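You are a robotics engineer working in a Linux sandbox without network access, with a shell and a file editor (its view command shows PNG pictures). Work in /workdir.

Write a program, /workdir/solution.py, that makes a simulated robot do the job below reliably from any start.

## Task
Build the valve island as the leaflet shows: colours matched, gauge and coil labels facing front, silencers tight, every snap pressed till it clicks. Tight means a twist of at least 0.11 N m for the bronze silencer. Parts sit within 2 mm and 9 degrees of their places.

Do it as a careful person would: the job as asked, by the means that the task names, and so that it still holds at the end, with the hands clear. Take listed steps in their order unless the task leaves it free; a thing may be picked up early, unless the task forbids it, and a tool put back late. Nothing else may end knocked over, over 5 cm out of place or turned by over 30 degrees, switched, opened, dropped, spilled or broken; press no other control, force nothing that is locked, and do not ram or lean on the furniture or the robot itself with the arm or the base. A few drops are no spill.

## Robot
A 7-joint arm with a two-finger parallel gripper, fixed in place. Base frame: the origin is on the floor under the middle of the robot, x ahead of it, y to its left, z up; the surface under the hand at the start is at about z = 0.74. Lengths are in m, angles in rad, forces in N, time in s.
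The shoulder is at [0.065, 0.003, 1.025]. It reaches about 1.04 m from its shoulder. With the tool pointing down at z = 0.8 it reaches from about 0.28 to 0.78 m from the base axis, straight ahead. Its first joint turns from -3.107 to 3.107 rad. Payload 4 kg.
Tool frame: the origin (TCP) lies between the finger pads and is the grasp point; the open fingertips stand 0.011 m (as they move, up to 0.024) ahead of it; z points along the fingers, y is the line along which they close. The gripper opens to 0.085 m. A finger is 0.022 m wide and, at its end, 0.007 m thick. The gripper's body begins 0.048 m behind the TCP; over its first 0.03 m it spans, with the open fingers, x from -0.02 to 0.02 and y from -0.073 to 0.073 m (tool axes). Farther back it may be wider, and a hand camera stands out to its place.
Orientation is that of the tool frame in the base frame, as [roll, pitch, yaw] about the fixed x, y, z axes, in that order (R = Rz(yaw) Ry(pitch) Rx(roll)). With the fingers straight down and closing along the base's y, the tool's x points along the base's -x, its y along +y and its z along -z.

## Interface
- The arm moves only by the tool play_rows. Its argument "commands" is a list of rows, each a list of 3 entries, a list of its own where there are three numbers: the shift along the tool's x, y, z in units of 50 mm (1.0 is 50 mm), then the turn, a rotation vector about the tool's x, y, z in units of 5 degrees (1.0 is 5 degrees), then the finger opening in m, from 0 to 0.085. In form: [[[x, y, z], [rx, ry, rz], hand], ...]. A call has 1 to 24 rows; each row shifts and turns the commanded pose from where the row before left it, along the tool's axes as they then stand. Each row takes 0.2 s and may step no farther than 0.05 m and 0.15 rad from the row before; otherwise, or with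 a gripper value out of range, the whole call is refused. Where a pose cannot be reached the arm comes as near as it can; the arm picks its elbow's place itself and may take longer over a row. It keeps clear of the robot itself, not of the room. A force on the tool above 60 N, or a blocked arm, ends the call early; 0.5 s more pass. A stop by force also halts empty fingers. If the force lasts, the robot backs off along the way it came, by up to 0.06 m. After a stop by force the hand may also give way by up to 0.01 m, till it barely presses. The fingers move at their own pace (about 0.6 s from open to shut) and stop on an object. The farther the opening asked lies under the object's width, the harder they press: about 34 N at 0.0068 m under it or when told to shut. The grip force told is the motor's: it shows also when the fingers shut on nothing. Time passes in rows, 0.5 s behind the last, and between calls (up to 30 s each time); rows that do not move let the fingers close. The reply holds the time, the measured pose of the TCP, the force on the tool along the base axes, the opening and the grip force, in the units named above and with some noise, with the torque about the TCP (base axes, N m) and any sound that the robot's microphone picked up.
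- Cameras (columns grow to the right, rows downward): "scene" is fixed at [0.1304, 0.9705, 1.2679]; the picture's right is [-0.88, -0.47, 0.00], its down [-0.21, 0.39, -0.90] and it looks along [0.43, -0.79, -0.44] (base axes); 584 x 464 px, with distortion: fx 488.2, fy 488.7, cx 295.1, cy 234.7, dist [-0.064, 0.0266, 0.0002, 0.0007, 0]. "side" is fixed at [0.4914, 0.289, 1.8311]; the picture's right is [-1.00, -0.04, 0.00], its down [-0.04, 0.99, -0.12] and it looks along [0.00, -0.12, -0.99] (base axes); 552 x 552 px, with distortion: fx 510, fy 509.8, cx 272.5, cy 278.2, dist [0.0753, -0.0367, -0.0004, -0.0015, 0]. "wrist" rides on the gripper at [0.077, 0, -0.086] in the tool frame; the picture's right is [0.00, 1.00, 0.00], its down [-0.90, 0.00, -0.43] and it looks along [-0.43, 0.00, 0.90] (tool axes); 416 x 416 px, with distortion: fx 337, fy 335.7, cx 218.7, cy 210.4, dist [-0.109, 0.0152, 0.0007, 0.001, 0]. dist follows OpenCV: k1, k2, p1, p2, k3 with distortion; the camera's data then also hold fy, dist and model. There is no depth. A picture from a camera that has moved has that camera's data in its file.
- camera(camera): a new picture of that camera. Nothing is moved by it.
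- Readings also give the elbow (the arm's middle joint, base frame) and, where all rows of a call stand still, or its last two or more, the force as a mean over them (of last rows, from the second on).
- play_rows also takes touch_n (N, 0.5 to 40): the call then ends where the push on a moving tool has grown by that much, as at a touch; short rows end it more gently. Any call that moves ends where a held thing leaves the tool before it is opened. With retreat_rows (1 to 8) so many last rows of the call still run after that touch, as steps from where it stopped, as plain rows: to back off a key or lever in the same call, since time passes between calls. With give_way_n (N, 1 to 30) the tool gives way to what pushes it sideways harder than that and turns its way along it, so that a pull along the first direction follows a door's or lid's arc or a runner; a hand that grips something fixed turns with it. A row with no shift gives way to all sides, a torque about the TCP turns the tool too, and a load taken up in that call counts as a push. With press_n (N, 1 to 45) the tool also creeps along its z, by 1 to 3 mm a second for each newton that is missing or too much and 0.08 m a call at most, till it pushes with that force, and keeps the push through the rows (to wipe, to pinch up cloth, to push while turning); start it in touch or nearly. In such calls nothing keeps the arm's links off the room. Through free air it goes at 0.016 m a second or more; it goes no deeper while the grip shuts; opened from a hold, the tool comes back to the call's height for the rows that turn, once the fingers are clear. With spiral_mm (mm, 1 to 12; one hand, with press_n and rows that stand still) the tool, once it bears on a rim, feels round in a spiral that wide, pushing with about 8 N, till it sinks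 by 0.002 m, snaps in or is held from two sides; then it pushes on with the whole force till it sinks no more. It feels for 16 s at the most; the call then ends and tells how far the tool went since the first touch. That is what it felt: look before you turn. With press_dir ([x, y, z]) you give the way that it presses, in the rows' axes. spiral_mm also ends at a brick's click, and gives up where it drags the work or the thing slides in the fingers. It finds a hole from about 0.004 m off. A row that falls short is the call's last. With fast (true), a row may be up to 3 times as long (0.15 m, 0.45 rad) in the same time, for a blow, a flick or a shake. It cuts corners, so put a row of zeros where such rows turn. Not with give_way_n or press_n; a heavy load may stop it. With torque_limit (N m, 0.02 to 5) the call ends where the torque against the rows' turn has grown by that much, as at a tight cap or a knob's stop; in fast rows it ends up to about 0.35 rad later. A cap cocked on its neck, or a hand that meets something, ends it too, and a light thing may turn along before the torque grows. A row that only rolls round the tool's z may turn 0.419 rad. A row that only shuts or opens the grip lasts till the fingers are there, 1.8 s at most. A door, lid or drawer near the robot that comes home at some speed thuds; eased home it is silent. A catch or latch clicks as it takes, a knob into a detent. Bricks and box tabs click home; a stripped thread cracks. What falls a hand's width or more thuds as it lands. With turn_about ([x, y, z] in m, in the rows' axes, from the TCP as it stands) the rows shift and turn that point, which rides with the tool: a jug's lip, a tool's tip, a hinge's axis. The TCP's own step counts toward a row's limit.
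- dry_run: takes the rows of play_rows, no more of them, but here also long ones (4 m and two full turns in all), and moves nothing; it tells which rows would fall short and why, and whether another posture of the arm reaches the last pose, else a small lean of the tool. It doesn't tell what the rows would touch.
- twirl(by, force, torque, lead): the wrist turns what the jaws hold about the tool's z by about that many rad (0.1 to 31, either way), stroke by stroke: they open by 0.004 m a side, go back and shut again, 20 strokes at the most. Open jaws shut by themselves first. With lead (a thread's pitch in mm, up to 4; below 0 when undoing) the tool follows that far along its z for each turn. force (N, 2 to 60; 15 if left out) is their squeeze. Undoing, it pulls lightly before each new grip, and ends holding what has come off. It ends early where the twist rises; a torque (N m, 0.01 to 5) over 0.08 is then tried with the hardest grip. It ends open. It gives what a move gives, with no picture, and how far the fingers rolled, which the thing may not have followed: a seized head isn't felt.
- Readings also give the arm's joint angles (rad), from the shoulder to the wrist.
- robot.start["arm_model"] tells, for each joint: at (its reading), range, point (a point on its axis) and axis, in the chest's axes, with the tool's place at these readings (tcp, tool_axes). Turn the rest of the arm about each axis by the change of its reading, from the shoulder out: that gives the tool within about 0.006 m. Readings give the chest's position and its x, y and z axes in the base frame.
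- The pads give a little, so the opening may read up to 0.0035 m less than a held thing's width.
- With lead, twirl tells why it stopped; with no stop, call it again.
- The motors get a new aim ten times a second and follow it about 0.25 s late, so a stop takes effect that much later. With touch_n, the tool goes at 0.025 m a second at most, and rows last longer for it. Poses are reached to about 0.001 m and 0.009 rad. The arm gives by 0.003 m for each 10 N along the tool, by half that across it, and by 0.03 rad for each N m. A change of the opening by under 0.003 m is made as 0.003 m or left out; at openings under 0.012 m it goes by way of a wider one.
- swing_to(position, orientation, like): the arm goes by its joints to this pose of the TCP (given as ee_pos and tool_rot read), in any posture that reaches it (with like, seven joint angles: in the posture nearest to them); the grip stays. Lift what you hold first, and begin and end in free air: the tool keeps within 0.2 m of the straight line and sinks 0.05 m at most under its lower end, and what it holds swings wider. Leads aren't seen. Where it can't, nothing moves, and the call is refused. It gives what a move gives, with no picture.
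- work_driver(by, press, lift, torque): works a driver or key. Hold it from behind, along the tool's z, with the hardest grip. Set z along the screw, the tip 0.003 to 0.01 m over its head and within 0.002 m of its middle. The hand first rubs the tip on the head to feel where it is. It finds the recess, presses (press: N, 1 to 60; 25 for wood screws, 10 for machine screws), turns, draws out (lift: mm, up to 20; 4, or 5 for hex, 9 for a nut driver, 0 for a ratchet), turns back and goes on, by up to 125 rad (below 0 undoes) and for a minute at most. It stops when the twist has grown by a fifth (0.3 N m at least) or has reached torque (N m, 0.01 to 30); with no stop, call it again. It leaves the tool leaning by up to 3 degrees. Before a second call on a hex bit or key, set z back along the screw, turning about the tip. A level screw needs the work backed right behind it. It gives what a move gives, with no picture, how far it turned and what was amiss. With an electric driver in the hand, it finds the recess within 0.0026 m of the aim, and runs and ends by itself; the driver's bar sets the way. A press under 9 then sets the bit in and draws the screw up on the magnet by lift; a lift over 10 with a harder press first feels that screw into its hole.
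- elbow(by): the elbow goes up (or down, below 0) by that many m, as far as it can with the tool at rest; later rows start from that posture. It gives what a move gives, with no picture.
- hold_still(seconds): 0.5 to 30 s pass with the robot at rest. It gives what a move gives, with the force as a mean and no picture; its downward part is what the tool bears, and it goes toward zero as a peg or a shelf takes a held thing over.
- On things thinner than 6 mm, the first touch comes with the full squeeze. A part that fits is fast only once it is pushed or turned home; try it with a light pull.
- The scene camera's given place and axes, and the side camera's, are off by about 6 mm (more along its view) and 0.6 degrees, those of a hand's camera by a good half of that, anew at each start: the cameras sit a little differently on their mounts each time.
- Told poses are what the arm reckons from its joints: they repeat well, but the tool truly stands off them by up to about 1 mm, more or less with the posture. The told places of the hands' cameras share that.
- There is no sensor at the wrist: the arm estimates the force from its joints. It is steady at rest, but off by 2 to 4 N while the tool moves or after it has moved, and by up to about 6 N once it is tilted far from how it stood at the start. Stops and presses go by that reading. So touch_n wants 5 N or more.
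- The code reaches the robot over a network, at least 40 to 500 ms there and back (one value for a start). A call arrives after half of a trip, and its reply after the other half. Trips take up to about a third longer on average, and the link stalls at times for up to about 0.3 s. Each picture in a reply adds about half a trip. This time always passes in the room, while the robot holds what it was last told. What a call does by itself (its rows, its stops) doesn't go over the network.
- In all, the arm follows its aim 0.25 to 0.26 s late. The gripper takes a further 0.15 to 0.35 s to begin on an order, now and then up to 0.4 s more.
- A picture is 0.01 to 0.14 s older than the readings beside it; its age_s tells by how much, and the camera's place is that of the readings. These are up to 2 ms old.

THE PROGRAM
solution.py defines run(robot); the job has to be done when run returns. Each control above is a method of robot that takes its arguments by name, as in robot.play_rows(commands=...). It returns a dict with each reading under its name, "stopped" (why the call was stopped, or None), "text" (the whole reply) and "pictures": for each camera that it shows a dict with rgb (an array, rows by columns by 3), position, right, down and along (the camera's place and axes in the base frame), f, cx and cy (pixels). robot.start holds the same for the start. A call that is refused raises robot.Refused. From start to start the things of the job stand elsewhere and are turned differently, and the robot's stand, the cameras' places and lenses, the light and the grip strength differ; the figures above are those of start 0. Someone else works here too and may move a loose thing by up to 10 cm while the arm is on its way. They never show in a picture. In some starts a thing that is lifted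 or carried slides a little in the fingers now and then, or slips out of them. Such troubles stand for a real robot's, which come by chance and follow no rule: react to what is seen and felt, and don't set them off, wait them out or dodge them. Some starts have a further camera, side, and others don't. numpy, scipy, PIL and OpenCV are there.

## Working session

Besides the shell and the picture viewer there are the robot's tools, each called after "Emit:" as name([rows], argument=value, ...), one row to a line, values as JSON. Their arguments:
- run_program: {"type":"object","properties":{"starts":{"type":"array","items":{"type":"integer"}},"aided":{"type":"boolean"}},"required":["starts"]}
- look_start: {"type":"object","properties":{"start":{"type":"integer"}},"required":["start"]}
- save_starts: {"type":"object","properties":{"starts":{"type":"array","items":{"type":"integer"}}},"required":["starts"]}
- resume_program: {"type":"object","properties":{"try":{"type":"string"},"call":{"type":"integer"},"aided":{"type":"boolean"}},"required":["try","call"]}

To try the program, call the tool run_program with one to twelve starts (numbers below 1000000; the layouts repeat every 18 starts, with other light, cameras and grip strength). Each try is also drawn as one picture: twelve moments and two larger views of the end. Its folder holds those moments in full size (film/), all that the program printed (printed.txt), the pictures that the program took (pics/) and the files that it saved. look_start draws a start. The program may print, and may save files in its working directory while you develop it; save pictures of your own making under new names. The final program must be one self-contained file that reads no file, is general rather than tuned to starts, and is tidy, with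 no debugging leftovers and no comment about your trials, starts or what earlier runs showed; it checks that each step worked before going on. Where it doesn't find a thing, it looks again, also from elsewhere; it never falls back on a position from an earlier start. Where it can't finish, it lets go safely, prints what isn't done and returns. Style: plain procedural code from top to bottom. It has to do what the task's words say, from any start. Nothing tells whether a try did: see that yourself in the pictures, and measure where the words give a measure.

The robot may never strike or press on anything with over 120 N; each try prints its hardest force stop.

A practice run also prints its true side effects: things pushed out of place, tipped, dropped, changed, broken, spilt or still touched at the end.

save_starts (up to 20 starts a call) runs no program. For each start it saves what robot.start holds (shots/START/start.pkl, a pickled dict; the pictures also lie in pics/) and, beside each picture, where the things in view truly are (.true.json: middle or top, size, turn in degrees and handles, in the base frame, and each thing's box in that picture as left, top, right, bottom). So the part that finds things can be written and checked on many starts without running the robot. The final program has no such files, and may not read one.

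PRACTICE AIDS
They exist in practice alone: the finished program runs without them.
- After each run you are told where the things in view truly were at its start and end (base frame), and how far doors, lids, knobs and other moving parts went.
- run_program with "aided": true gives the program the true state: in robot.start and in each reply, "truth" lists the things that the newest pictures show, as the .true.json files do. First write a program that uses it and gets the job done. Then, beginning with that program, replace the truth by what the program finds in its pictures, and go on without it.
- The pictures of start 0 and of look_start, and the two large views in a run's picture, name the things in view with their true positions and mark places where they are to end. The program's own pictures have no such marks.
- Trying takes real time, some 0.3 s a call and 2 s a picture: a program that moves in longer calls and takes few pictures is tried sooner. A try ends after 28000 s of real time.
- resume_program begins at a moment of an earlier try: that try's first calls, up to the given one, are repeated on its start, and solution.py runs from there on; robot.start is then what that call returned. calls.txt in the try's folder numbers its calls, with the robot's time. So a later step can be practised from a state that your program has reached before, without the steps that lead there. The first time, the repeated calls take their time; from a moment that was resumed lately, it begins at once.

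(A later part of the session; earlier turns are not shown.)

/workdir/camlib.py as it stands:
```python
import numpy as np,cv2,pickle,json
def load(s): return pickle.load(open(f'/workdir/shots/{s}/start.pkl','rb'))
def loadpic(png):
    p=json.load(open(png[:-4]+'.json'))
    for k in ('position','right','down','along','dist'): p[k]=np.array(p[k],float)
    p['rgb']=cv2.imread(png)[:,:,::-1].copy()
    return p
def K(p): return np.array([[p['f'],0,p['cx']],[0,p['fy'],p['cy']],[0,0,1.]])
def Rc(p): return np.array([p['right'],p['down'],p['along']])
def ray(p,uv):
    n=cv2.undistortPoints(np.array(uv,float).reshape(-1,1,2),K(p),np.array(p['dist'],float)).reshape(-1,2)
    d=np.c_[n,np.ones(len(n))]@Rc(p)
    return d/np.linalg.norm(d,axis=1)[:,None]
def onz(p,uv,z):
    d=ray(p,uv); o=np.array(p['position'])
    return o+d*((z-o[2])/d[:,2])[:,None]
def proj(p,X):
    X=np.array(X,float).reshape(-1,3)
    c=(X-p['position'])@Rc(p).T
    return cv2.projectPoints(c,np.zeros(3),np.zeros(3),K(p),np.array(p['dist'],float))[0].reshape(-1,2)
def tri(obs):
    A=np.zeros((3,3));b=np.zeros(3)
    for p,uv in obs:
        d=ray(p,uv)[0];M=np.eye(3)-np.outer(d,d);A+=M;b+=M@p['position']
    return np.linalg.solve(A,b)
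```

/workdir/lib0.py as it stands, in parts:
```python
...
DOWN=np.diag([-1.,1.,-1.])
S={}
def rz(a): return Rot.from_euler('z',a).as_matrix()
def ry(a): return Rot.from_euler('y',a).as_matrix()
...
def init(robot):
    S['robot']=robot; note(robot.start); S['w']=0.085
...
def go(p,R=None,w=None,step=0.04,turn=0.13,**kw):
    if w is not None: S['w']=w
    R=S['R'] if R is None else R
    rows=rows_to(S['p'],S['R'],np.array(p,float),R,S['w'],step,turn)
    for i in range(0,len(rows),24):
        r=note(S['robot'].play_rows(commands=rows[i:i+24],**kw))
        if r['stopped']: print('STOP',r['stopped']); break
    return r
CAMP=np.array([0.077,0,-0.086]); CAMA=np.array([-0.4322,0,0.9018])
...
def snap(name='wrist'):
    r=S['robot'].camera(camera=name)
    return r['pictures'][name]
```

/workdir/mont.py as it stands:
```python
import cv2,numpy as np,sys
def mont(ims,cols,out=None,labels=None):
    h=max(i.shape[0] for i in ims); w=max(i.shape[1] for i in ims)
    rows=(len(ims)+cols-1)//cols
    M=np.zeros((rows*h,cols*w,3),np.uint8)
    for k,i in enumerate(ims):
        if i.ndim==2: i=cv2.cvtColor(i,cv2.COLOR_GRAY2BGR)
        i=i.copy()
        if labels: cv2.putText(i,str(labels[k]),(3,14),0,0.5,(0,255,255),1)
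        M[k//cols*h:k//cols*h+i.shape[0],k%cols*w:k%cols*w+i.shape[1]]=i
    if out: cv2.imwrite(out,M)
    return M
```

View /workdir/v/a.png

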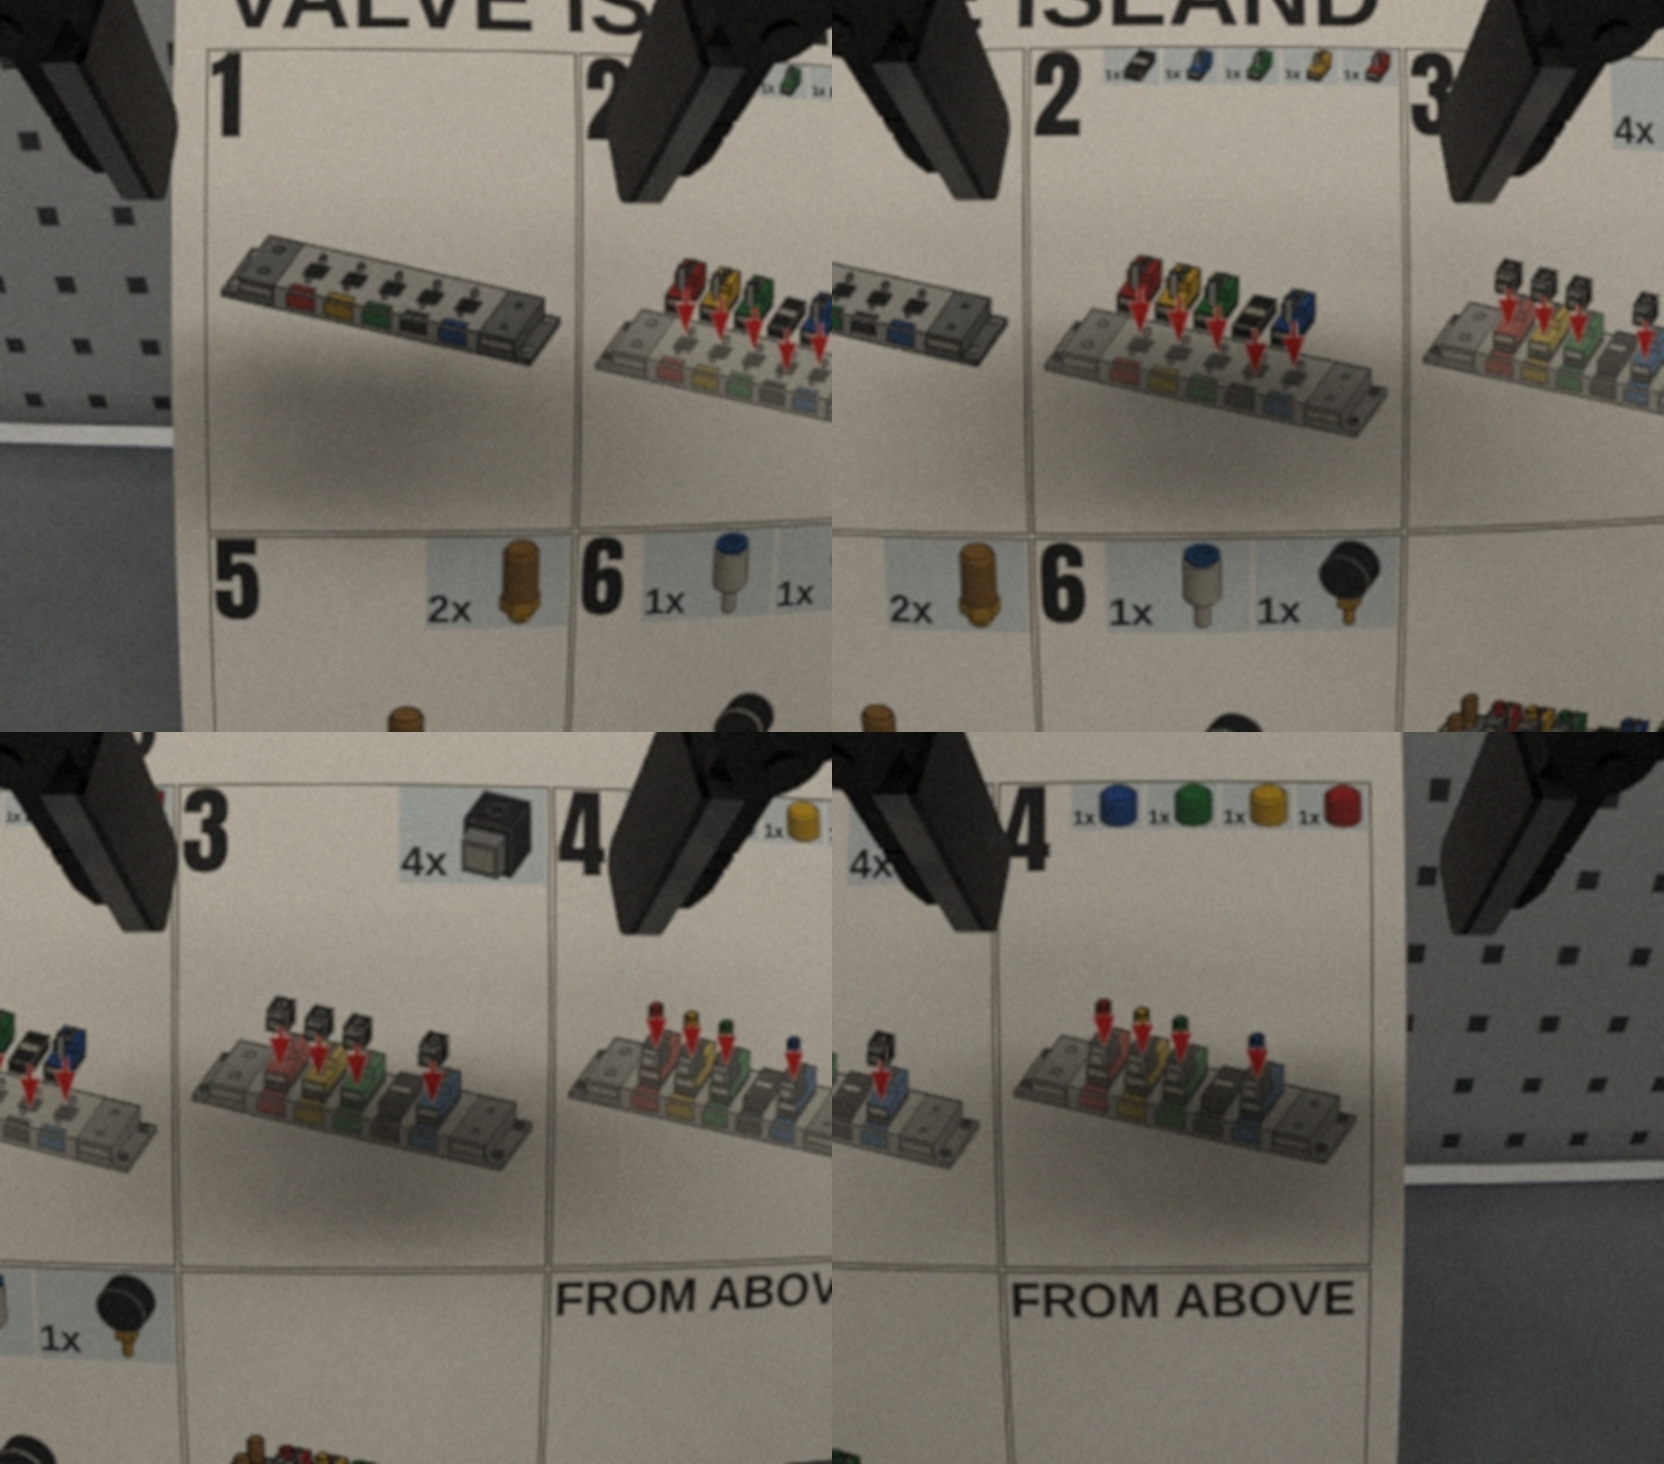

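View /workdir/v/b.png

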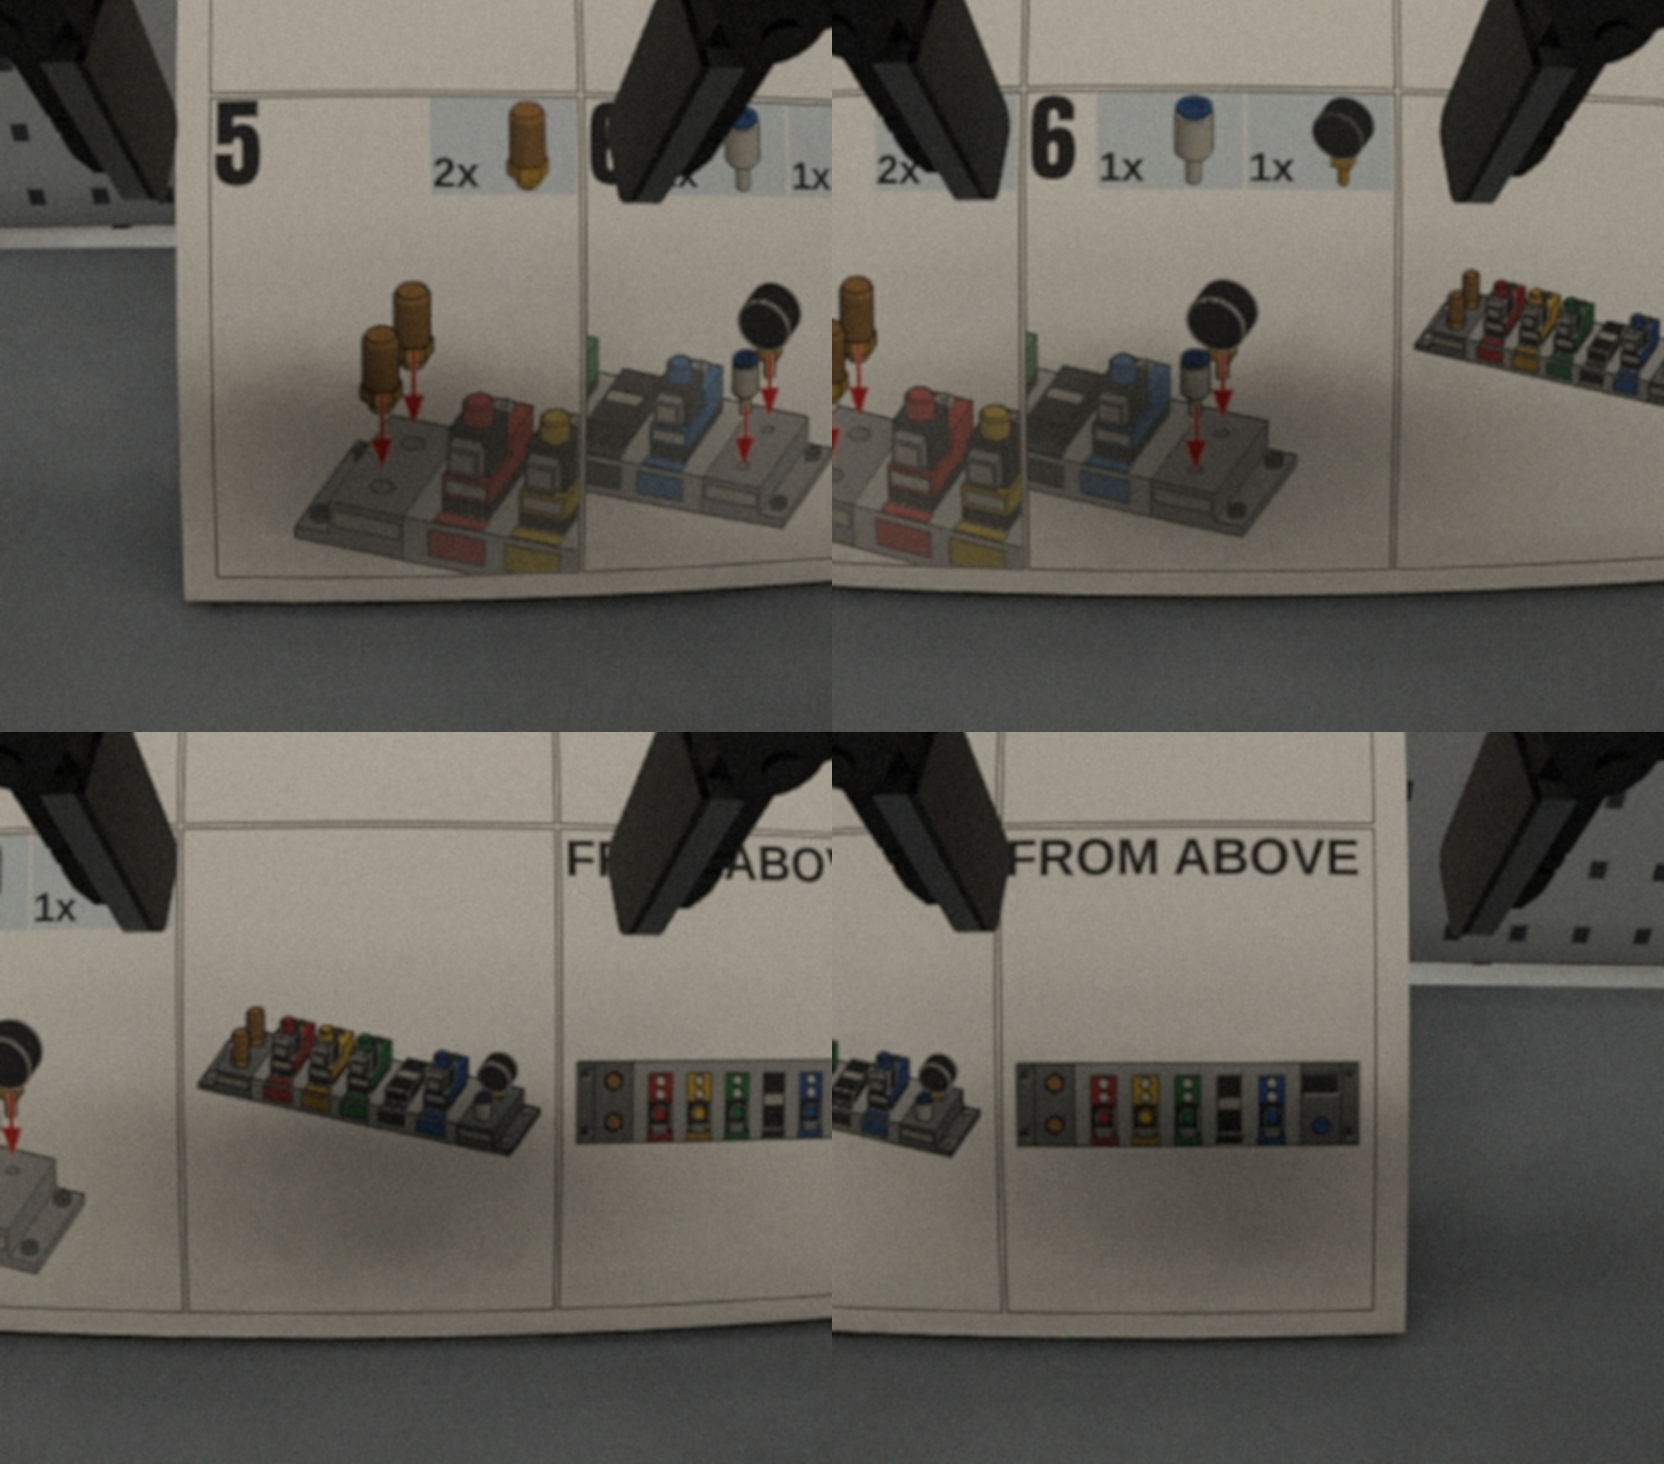

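```bash
cd /workdir; cat > body.py <<'E'
def run(robot):
    init(robot)
    go([0.5,0.3,0.98],DOWN)
    def view(name,t,yaw,pitch,d):
        R=rz(np.radians(yaw))@ry(-np.radians(pitch))@DOWN
        t=np.array(t,float)
        p=t-R@(CAMA*d+CAMP)
        if np.linalg.norm((p-S['p'])[:2])>0.03 and min(p[2],S['p'][2])<0.86:
            go([*S['p'][:2],max(0.87,S['p'][2])]); go([*p[:2],max(p[2],0.87)],R)
        r=go(p,R)
        robot.hold_still(seconds=0.5)
        pic=snap()
        pickle.dump((pic,r),open(name+'.pkl','wb'))
        print(name,np.round(S['p']-p,4),r['joint angles'])
    for i,y in enumerate([0.29,0.22,0.145,0.07,0.0]):
        view(f'man_a{i}',[0.586,y,0.765],0,-15,0.17)
    for i,y in enumerate([0.0,0.145,0.29]):
        view(f'man_b{i}',[0.57,y,0.765],0,30,0.19)
    view('valve0',[0.59,0.41,0.77],0,-15,0.18)
    view('valve1',[0.59,0.41,0.77],0,30,0.21)
    view('valve2',[0.59,0.438,0.77],-85,35,0.21)
    view('sil0',[0.715,0.35,0.78],0,30,0.2)
    view('coil0',[0.417,0.407,0.754],-24,-15,0.16)
    view('coil1',[0.417,0.407,0.754],-24,30,0.17)
    view('coil2',[0.417,0.407,0.754],-114,30,0.17)
    view('cap0',[0.46,0.146,0.75],0,30,0.16)
    view('blank0',[0.338,-0.01,0.75],-72,0,0.16)
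    view('gauge0',[0.715,-0.06,0.78],0,30,0.21)
    view('gauge1',[0.715,-0.06,0.78],-90,20,0.21)
    view('fit0',[0.715,-0.245,0.748],-60,-15,0.15)
    view('fit1',[0.715,-0.245,0.748],-60,25,0.16)
    view('valve3',[0.592,-0.197,0.77],-107,35,0.21)
    view('valve4',[0.592,-0.197,0.77],-197,25,0.21)
E
cat lib0.py body.py > solution.py
```

```text
(no output)
```

Emit:
run_program(starts=[9])

```text
start 9: the program ran to its end; ended at 139 s after 112 calls; force stops 0; side effects: none; picture: runs/004_start9/film.png
truly, at the start (base frame, m): black solenoid coil middle [0.417, 0.407, 0.754], turned -114.0 degrees; black solenoid coil middle [0.488, 0.326, 0.754], turned -96.0 degrees; black solenoid coil middle [0.541, -0.088, 0.754], turned -88.0 degrees; black solenoid coil middle [0.483, -0.15, 0.754], turned -76.0 degrees; red clamp valve middle [0.59, 0.438, 0.769], turned -84.0 degrees; red coil cap middle [0.748, 0.209, 0.747], turned -34.0 degrees; yellow clamp valve middle [0.588, 0.386, 0.769], turned -80.0 degrees; yellow coil cap middle [0.35, 0.32, 0.747], turned 32.0 degrees; green clamp valve middle [0.617, -0.085, 0.769], turned -101.0 degrees; green coil cap middle [0.662, 0.286, 0.747], turned 120.0 degrees; blue clamp valve middle [0.592, -0.197, 0.769], turned -107.0 degrees; blue coil cap middle [0.46, 0.146, 0.747], turned -71.0 degrees; black blanking plate middle [0.338, -0.01, 0.748], turned -162.0 degrees; bronze silencer middle [0.715, 0.38, 0.78], turned -90.0 degrees; bronze silencer middle [0.715, 0.32, 0.78], turned -90.0 degrees; pressure gauge middle [0.715, -0.08, 0.781], turned -90.0 degrees
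truly, at the end (base frame, m): black solenoid coil middle [0.417, 0.407, 0.754], turned -114.0 degrees; black solenoid coil middle [0.488, 0.326, 0.754], turned -96.0 degrees; black solenoid coil middle [0.541, -0.088, 0.754], turned -88.0 degrees; black solenoid coil middle [0.483, -0.15, 0.754], turned -76.0 degrees; red clamp valve middle [0.59, 0.438, 0.769], turned -84.0 degrees; red coil cap middle [0.748, 0.209, 0.747], turned -34.0 degrees; yellow clamp valve middle [0.588, 0.386, 0.769], turned -80.0 degrees; yellow coil cap middle [0.35, 0.32, 0.747], turned 32.0 degrees; green clamp valve middle [0.617, -0.085, 0.769], turned -101.0 degrees; green coil cap middle [0.662, 0.286, 0.747], turned 120.0 degrees; blue clamp valve middle [0.592, -0.197, 0.769], turned -107.0 degrees; blue coil cap middle [0.485, 0.191, 0.747], turned -78.0 degrees; black blanking plate middle [0.338, -0.01, 0.748], turned -162.0 degrees; bronze silencer middle [0.715, 0.38, 0.78], turned -90.0 degrees; bronze silencer middle [0.715, 0.32, 0.78], turned -90.0 degrees; pressure gauge middle [0.715, -0.08, 0.781], turned -90.0 degrees
man_a0 [0.0003 0.0004 0.0007] [0.445, 1.152, 0.049, 0.635, -0.148, 1.597, 2.735]
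man_a1 [-0.0001 -0.001   0.0007] [0.353, 1.058, 0.058, 0.845, -0.134, 1.491, 2.852]
man_a2 [-0.     -0.0004  0.0001] [0.25, 1.0, 0.065, 0.976, -0.112, 1.426, 2.969]
man_a3 [-0.0002  0.      0.0001] [0.054, 0.976, -0.141, 1.044, 0.089, 1.388, 2.971]
man_a4 [ 0.0006 -0.0006 -0.0001] [-0.147, 0.993, -0.339, 1.049, 0.264, 1.405, 2.978]
man_b0 [ 0.0008 -0.0001  0.0002] [0.183, 0.487, 0.248, 2.297, 0.644, -0.199, 2.484]
man_b1 [-0.0009  0.0013 -0.0011] [0.782, 0.55, 0.463, 2.201, 0.531, -0.049, 2.169]
man_b2 [0.0001 0.0003 0.0002] [1.035, 0.653, 0.405, 1.93, 0.51, 0.234, 1.911]
valve0 [-0.0082 -0.0112  0.0221] [0.579, 1.342, -0.124, 0.075, 0.007, 1.881, 2.524]
valve1 [ 0.0001  0.0001 -0.0006] [1.082, 0.754, 0.267, 1.58, 0.454, 0.546, 1.871]
valve2 [-0.0216 -0.0378  0.0225] [0.993, 1.396, 0.386, 0.061, 0.178, 1.85, 1.372]
sil0 [ 0.0004  0.0003 -0.0005] [0.742, 0.833, 0.14, 1.365, 0.408, 0.565, 2.168]
coil0 [ 0.0004  0.0004 -0.0007] [0.593, 0.897, -0.157, 1.307, -0.136, 1.061, 2.093]
coil1 [-0.0001 -0.     -0.0006] [1.37, 0.826, 0.284, 1.593, 0.449, 0.81, 1.232]
coil2 [ 0.0004  0.0016 -0.0003] [0.949, 1.349, 0.148, 0.333, -0.007, 1.972, 0.274]
cap0 [ 0.     -0.0004 -0.0002] [0.485, 0.557, -0.12, 2.435, 2.265, 0.449, 0.332]
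blank0 [ 0.0002 -0.0003 -0.0001] [-0.112, 0.414, -0.059, 2.356, 0.072, 0.377, 1.88]
gauge0 [ 0.0001  0.0006 -0.    ] [-0.37, 0.637, -0.346, 1.826, 0.634, 0.227, 2.697]
gauge1 [-0.0003 -0.0007  0.0004] [0.229, 1.016, 0.251, 0.831, 0.136, 1.34, 1.442]
fit0 [-0.0054  0.0615  0.0732] [-0.33, 1.351, 0.024, 0.038, -0.091, 1.841, 2.285]
fit1 [ 0.0002 -0.0008 -0.0003] [-0.075, 0.948, 0.255, 1.274, 0.182, 0.651, 2.166]
valve3 [-0.0002 -0.0012 -0.0004] [0.337, 1.002, 0.586, 1.208, 0.113, 1.192, 1.278]
valve4 [-0.0137  0.0299  0.0105] [-0.161, 1.326, 0.332, 0.195, -0.037, 2.039, 0.557]
```

```bash
cd /workdir; cat >> mont.py <<'E'
import pickle
def show(run,names,cols,out='v/a.png',f=1.5,flip=True,crop=None):
    ims=[]
    for n in names:
        p=pickle.load(open(f'{run}/{n}.pkl','rb'))
        if isinstance(p,tuple): p=p[0]
        i=p['rgb'][:,:,::-1]
        if flip: i=i[::-1,::-1]
        if crop: i=i[crop[1]:crop[3],crop[0]:crop[2]]
        i=np.clip((i/255.)**0.8*280,0,255).astype(np.uint8)
        ims.append(cv2.resize(i,None,fx=f,fy=f,interpolation=cv2.INTER_CUBIC))
    mont(ims,cols,out,names)
E
python3 -c "
from mont import *
show('runs/004_start9',['man_a0','man_a2','man_a4','man_b2','man_b1','man_b0'],3,f=1.35)
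show('runs/004_start9',['valve0','valve1','valve2','valve3','valve4','sil0','coil0','coil1','coil2','blank0','gauge0','gauge1','fit0','fit1','cap0'],5,'v/b.png',f=1.6,crop=(90,100,310,320))
"
```

```text
(no output)
```

View /workdir/v/a.png

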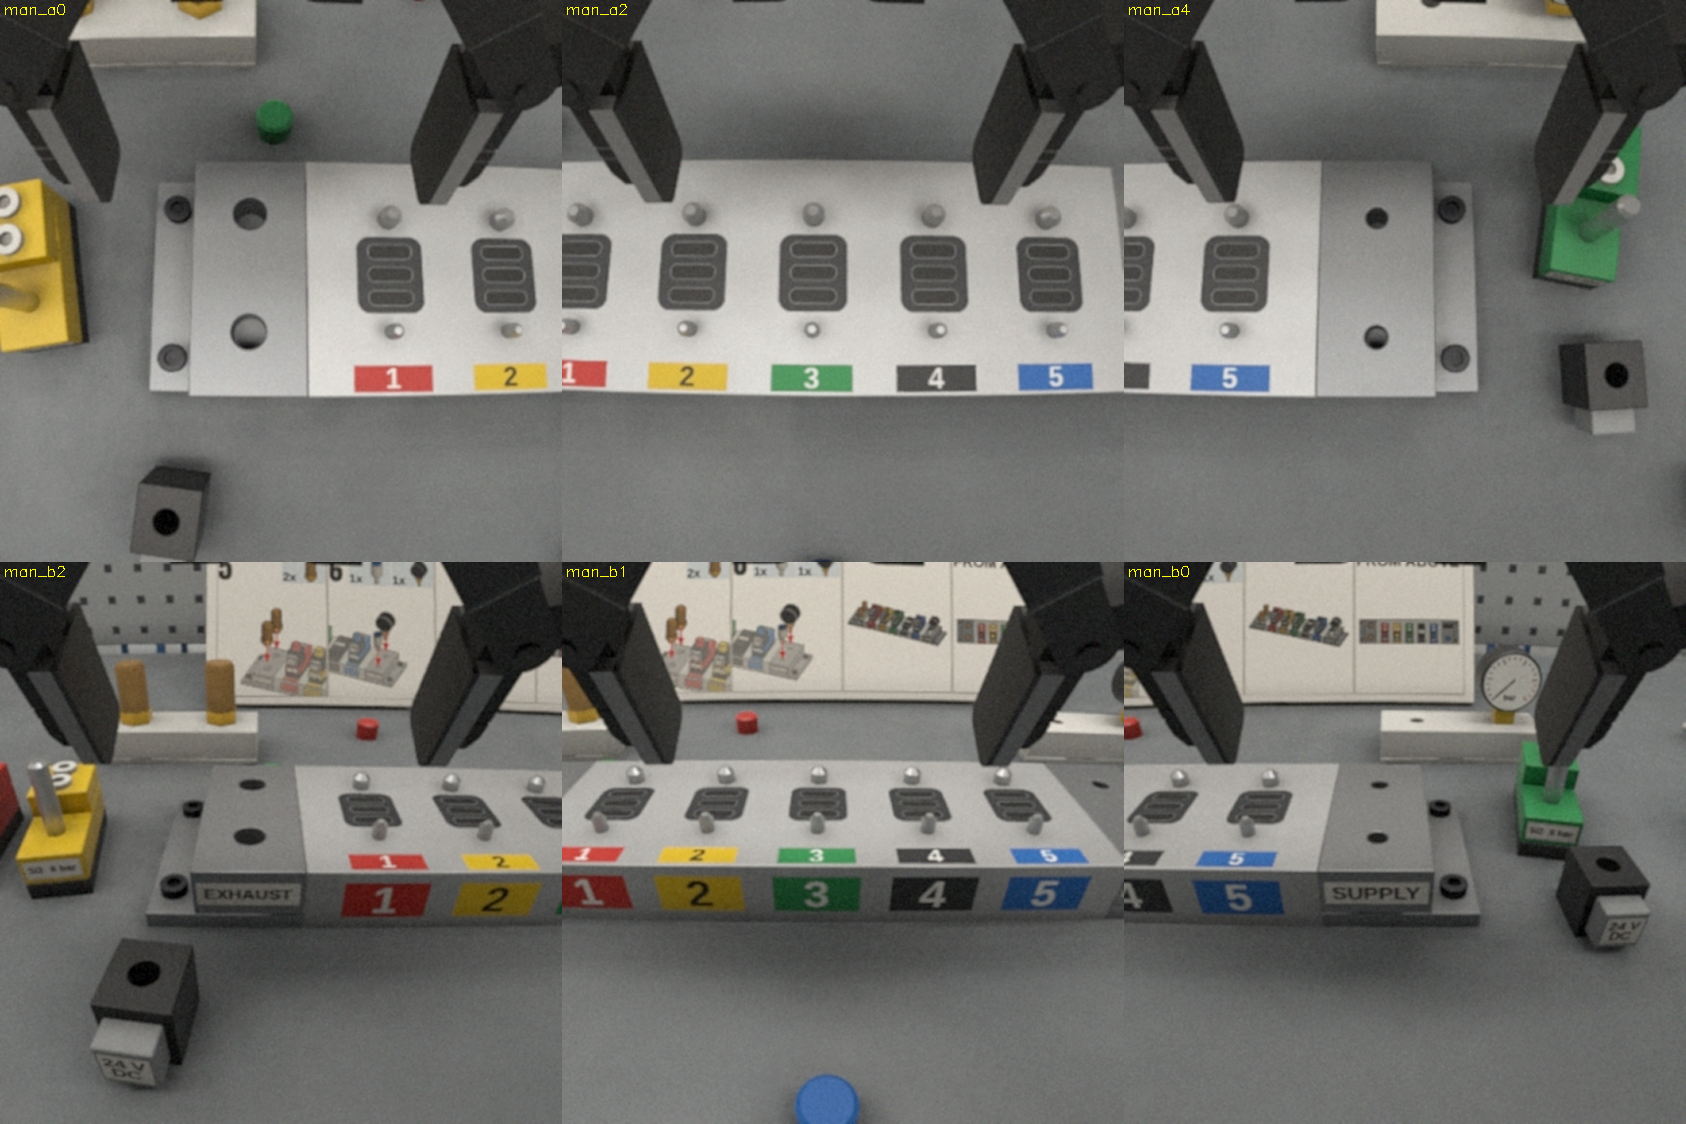

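View /workdir/v/b.png

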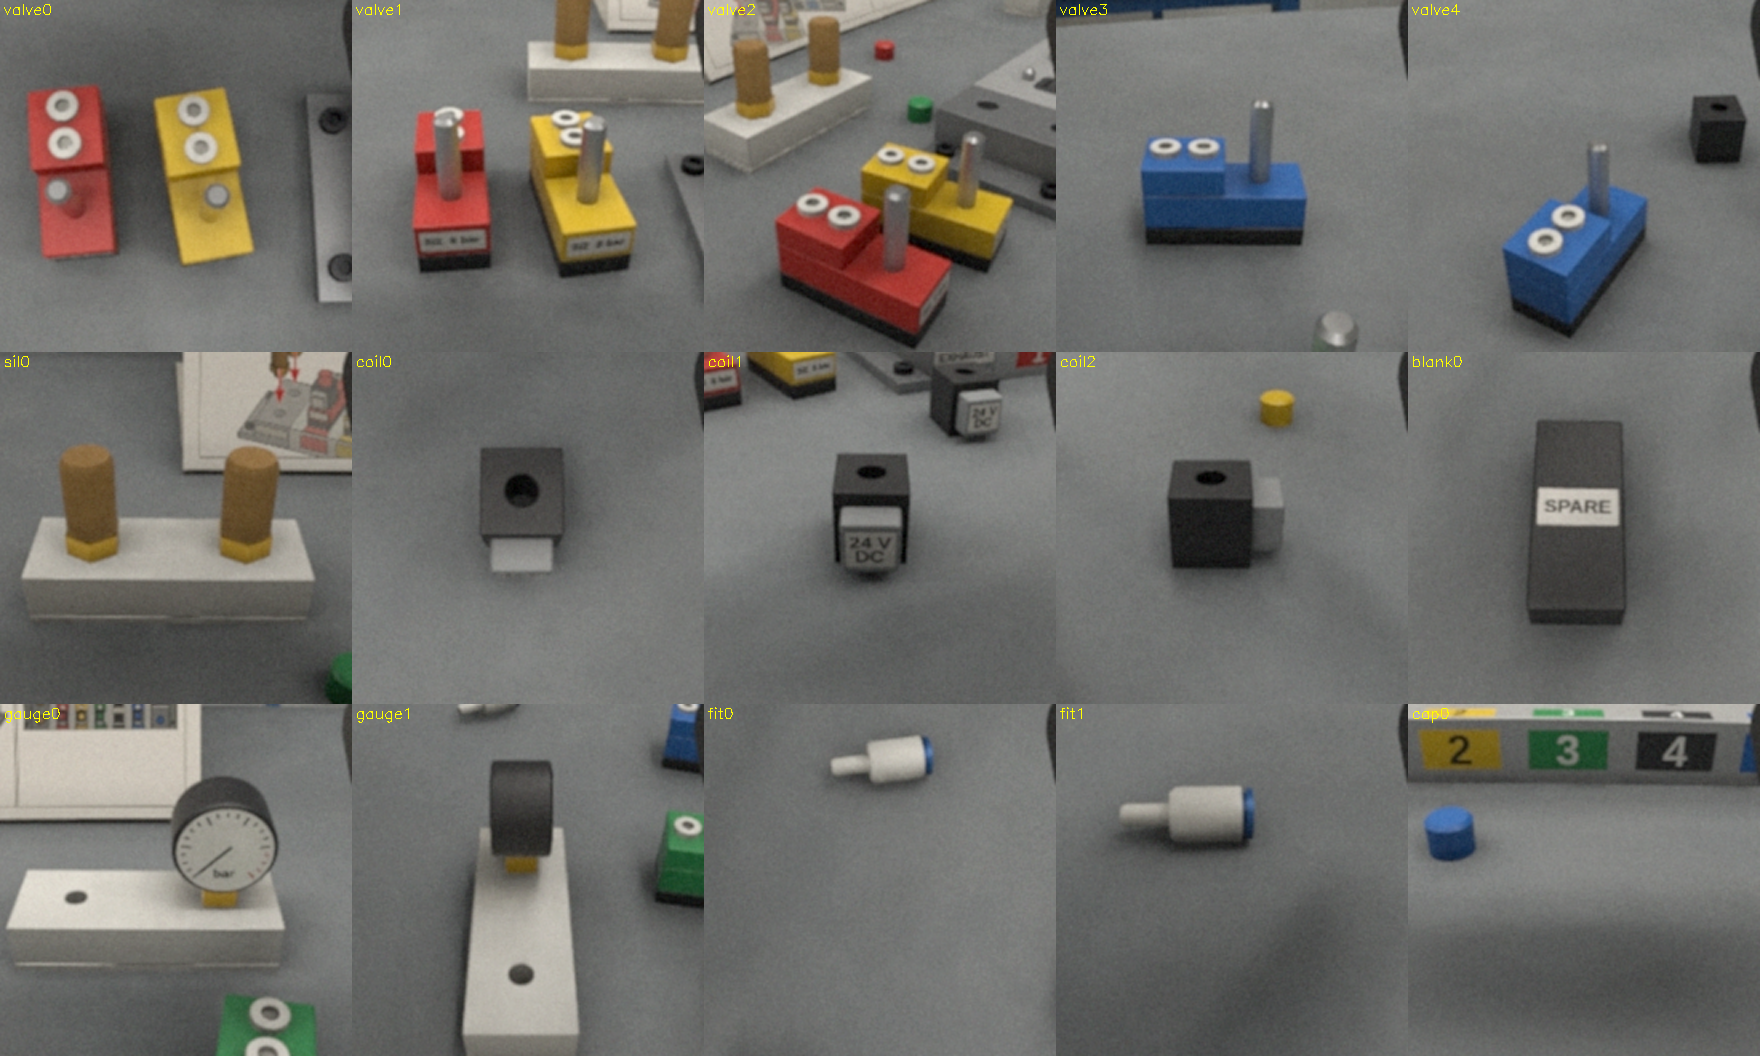

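```bash
cd /workdir; python3 - <<'E'
from camlib import *
from scipy.spatial.transform import Rotation as Rot
np.set_printoptions(suppress=True,precision=4,linewidth=150)
for s in range(0,18,2):
    d=load(s);p=d['pictures']['wrist'];R=Rot.from_euler('xyz',d['tool_rot']).as_matrix()
    print(s,R.T@(p['position']-d['ee_pos']),R.T@p['along'],R.T@p['right'],p['f'],p['fy'],p['cx'],p['cy'],p['dist'][:2],np.median(p['rgb'].reshape(-1,3),0))
import glob
for f in sorted(glob.glob('runs/004_start9/*.pkl'))[::3]:
    p,d=pickle.load(open(f,'rb'));R=Rot.from_euler('xyz',d['tool_rot']).as_matrix()
    print(f,R.T@(p['position']-d['ee_pos']),R.T@p['along'],np.median(p['rgb'].reshape(-1,3),0))
for s in (0,1,9): print(load(s)['arm_model'])
E
python3 -c "
from mont import *
mont([cv2.resize(cv2.imread(f'shots/{s}/pics/000_wrist.png'),None,fx=.7,fy=.7,interpolation=cv2.INTER_AREA) for s in range(18)],6,'v/a.png',list(range(18)))"
```

```text
0 [ 0.0764 -0.0005 -0.0871] [-0.4322 -0.0004  0.9018] [-0.0002  1.      0.0003] 337.0 335.7 218.7 210.4 [-0.109   0.0152] [94. 96. 95.]
2 [ 0.0778 -0.0006 -0.0874] [-0.4308 -0.0015  0.9024] [0.0015 1.     0.0024] 337.0 335.7 218.7 210.4 [-0.109   0.0152] [113. 111. 108.]
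4 [ 0.0764 -0.0011 -0.0871] [-0.4307  0.0009  0.9024] [-0.0001  1.     -0.0011] 337.0 335.7 218.7 210.4 [-0.109   0.0152] [121. 121. 121.]
6 [ 0.0763  0.0002 -0.0867] [-0.4315  0.      0.9021] [-0.002  1.    -0.001] 337.0 335.7 218.7 210.4 [-0.109   0.0152] [103.  98.  95.]
8 [ 0.0768  0.0012 -0.0871] [-0.4305 -0.0005  0.9025] [-0.0002  1.      0.0004] 337.0 335.7 218.7 210.4 [-0.109   0.0152] [111. 125. 135.]
10 [ 0.0774  0.0001 -0.0868] [-0.4305 -0.0006  0.9026] [-0.0017  1.     -0.0003] 337.0 335.7 218.7 210.4 [-0.109   0.0152] [134. 126. 123.]
12 [ 0.0761  0.0001 -0.087 ] [-0.4293  0.0018  0.9032] [ 0.0019  1.     -0.001 ] 337.0 335.7 218.7 210.4 [-0.109   0.0152] [109. 103.  99.]
14 [ 0.0775  0.     -0.0867] [-0.4296  0.0003  0.9031] [-0.0008  1.     -0.0007] 337.0 335.7 218.7 210.4 [-0.109   0.0152] [97. 96. 95.]
16 [ 0.0761  0.0003 -0.087 ] [-0.4305 -0.0006  0.9026] [0.0011 1.     0.0013] 337.0 335.7 218.7 210.4 [-0.109   0.0152] [122. 121. 119.]
runs/004_start9/blank0.pkl [ 0.0767  0.0007 -0.0874] [-0.4301  0.0018  0.9027] [87. 88. 86.]
runs/004_start9/coil1.pkl [ 0.0754 -0.     -0.0867] [-0.429   0.0021  0.9033] [79. 79. 78.]
runs/004_start9/fit1.pkl [ 0.0763  0.0008 -0.0866] [-0.4289  0.0015  0.9033] [68. 69. 69.]
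runs/004_start9/man_a0.pkl [ 0.0762 -0.0002 -0.0873] [-0.4301  0.0004  0.9027] [86. 87. 83.]
runs/004_start9/man_a3.pkl [ 0.0764 -0.0005 -0.0871] [-0.4304  0.0013  0.9027] [89. 91. 89.]
runs/004_start9/man_b1.pkl [ 0.0755 -0.0001 -0.0863] [-0.4301  0.0015  0.9026] [84. 84. 83.]
runs/004_start9/valve0.pkl [ 0.0762  0.     -0.0874] [-0.4298  0.0009  0.9029] [84. 84. 80.]
runs/004_start9/valve3.pkl [ 0.0758  0.0005 -0.0875] [-0.4278  0.0017  0.9039] [77. 80. 76.]
{'at': [2.08008, -0.8142, 1.38614, 1.63345, 0.80058, 1.66033, 2.45882], 'range': [[-3.05433, 3.05433], [-2.19911, 2.19911], [-3.05433, 3.05433], [0.03491, 2.53073], [-3.05433, 3.05433], [-2.04204, 2.04204], [-3.05433, 3.05433]], 'point': [[0.06, 0.0, -0.1284], [0.0647, 0.0026, 0.0], [0.1448, -0.1278, 0.1444], [0.2163, -0.2582, 0.2934], [0.3743, -0.1241, 0.3168], [0.4561, -0.0575, 0.3263], [0.4561, -0.0573, 0.1589]], 'axis': [[0.0, 0.0, 1.0], [-0.8731, -0.4876, 0.0], [-0.3545, 0.6349, -0.6865], [-0.4894, 0.4996, 0.7148], [-0.773, -0.6279, -0.0903], [-0.6305, 0.7762, 0.0], [-0.0008, -0.0006, 1.0]], 'slides': [False, False, False, False, False, False, False], 'tcp': [0.4562, -0.0572, 0.0168], 'tool_axes': [[-1.0, 0.0005, -0.0008], [0.0005, 1.0, 0.0006], [0.0008, 0.0006, -1.0]]}
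{'at': [0.11205, 0.24103, 0.64874, 1.47149, -0.14521, 1.47742, -2.60595], 'range': [[-3.05433, 3.05433], [-2.19911, 2.19911], [-3.05433, 3.05433], [0.03491, 2.53073], [-3.05433, 3.05433], [-2.04204, 2.04204], [-3.05433, 3.05433]], 'point': [[0.06, 0.0, -0.1284], [0.0606, -0.0053, 0.0], [0.1112, -0.0061, 0.2043], [0.1643, 0.005, 0.4077], [0.3458, -0.0956, 0.3874], [0.4366, -0.1493, 0.3775], [0.4367, -0.1492, 0.2101]], 'axis': [[0.0, 0.0, 1.0], [-0.1118, 0.9937, 0.0], [-0.2372, -0.0267, -0.9711], [0.494, 0.8574, -0.1443], [-0.8559, 0.5088, 0.093], [0.511, 0.8596, -0.0002], [-0.0002, 0.0003, 1.0]], 'slides': [False, False, False, False, False, False, False], 'tcp': [0.4367, -0.1492, 0.068], 'tool_axes': [[-1.0, 0.0007, -0.0002], [0.0007, 1.0, -0.0003], [0.0002, -0.0003, -1.0]]}
{'at': [1.03271, 0.30142, 0.0075, 1.56399, -0.00227, 1.27531, 2.11813], 'range': [[-3.05433, 3.05433], [-2.19911, 2.19911], [-3.05433, 3.05433], [0.03491, 2.53073], [-3.05433, 3.05433], [-2.04204, 2.04204], [-3.05433, 3.05433]], 'point': [[0.06, 0.0, -0.1284], [0.0646, -0.0028, 0.0], [0.1021, 0.0476, 0.2009], [0.1286, 0.1045, 0.4018], [0.2268, 0.2783, 0.3413], [0.2792, 0.365, 0.3105], [0.2792, 0.3653, 0.1431]], 'axis': [[0.0, 0.0, 1.0], [-0.8587, 0.5125, 0.0], [-0.1521, -0.2549, -0.9549], [-0.855, 0.5187, -0.0023], [-0.4969, -0.8178, 0.2903], [-0.8546, 0.5192, -0.0001], [-0.0006, -0.0008, 1.0]], 'slides': [False, False, False, False, False, False, False], 'tcp': [0.2793, 0.3654, 0.001], 'tool_axes': [[-1.0, -0.0015, -0.0006], [-0.0015, 1.0, 0.0008], [0.0006, 0.0008, -1.0]]}
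```

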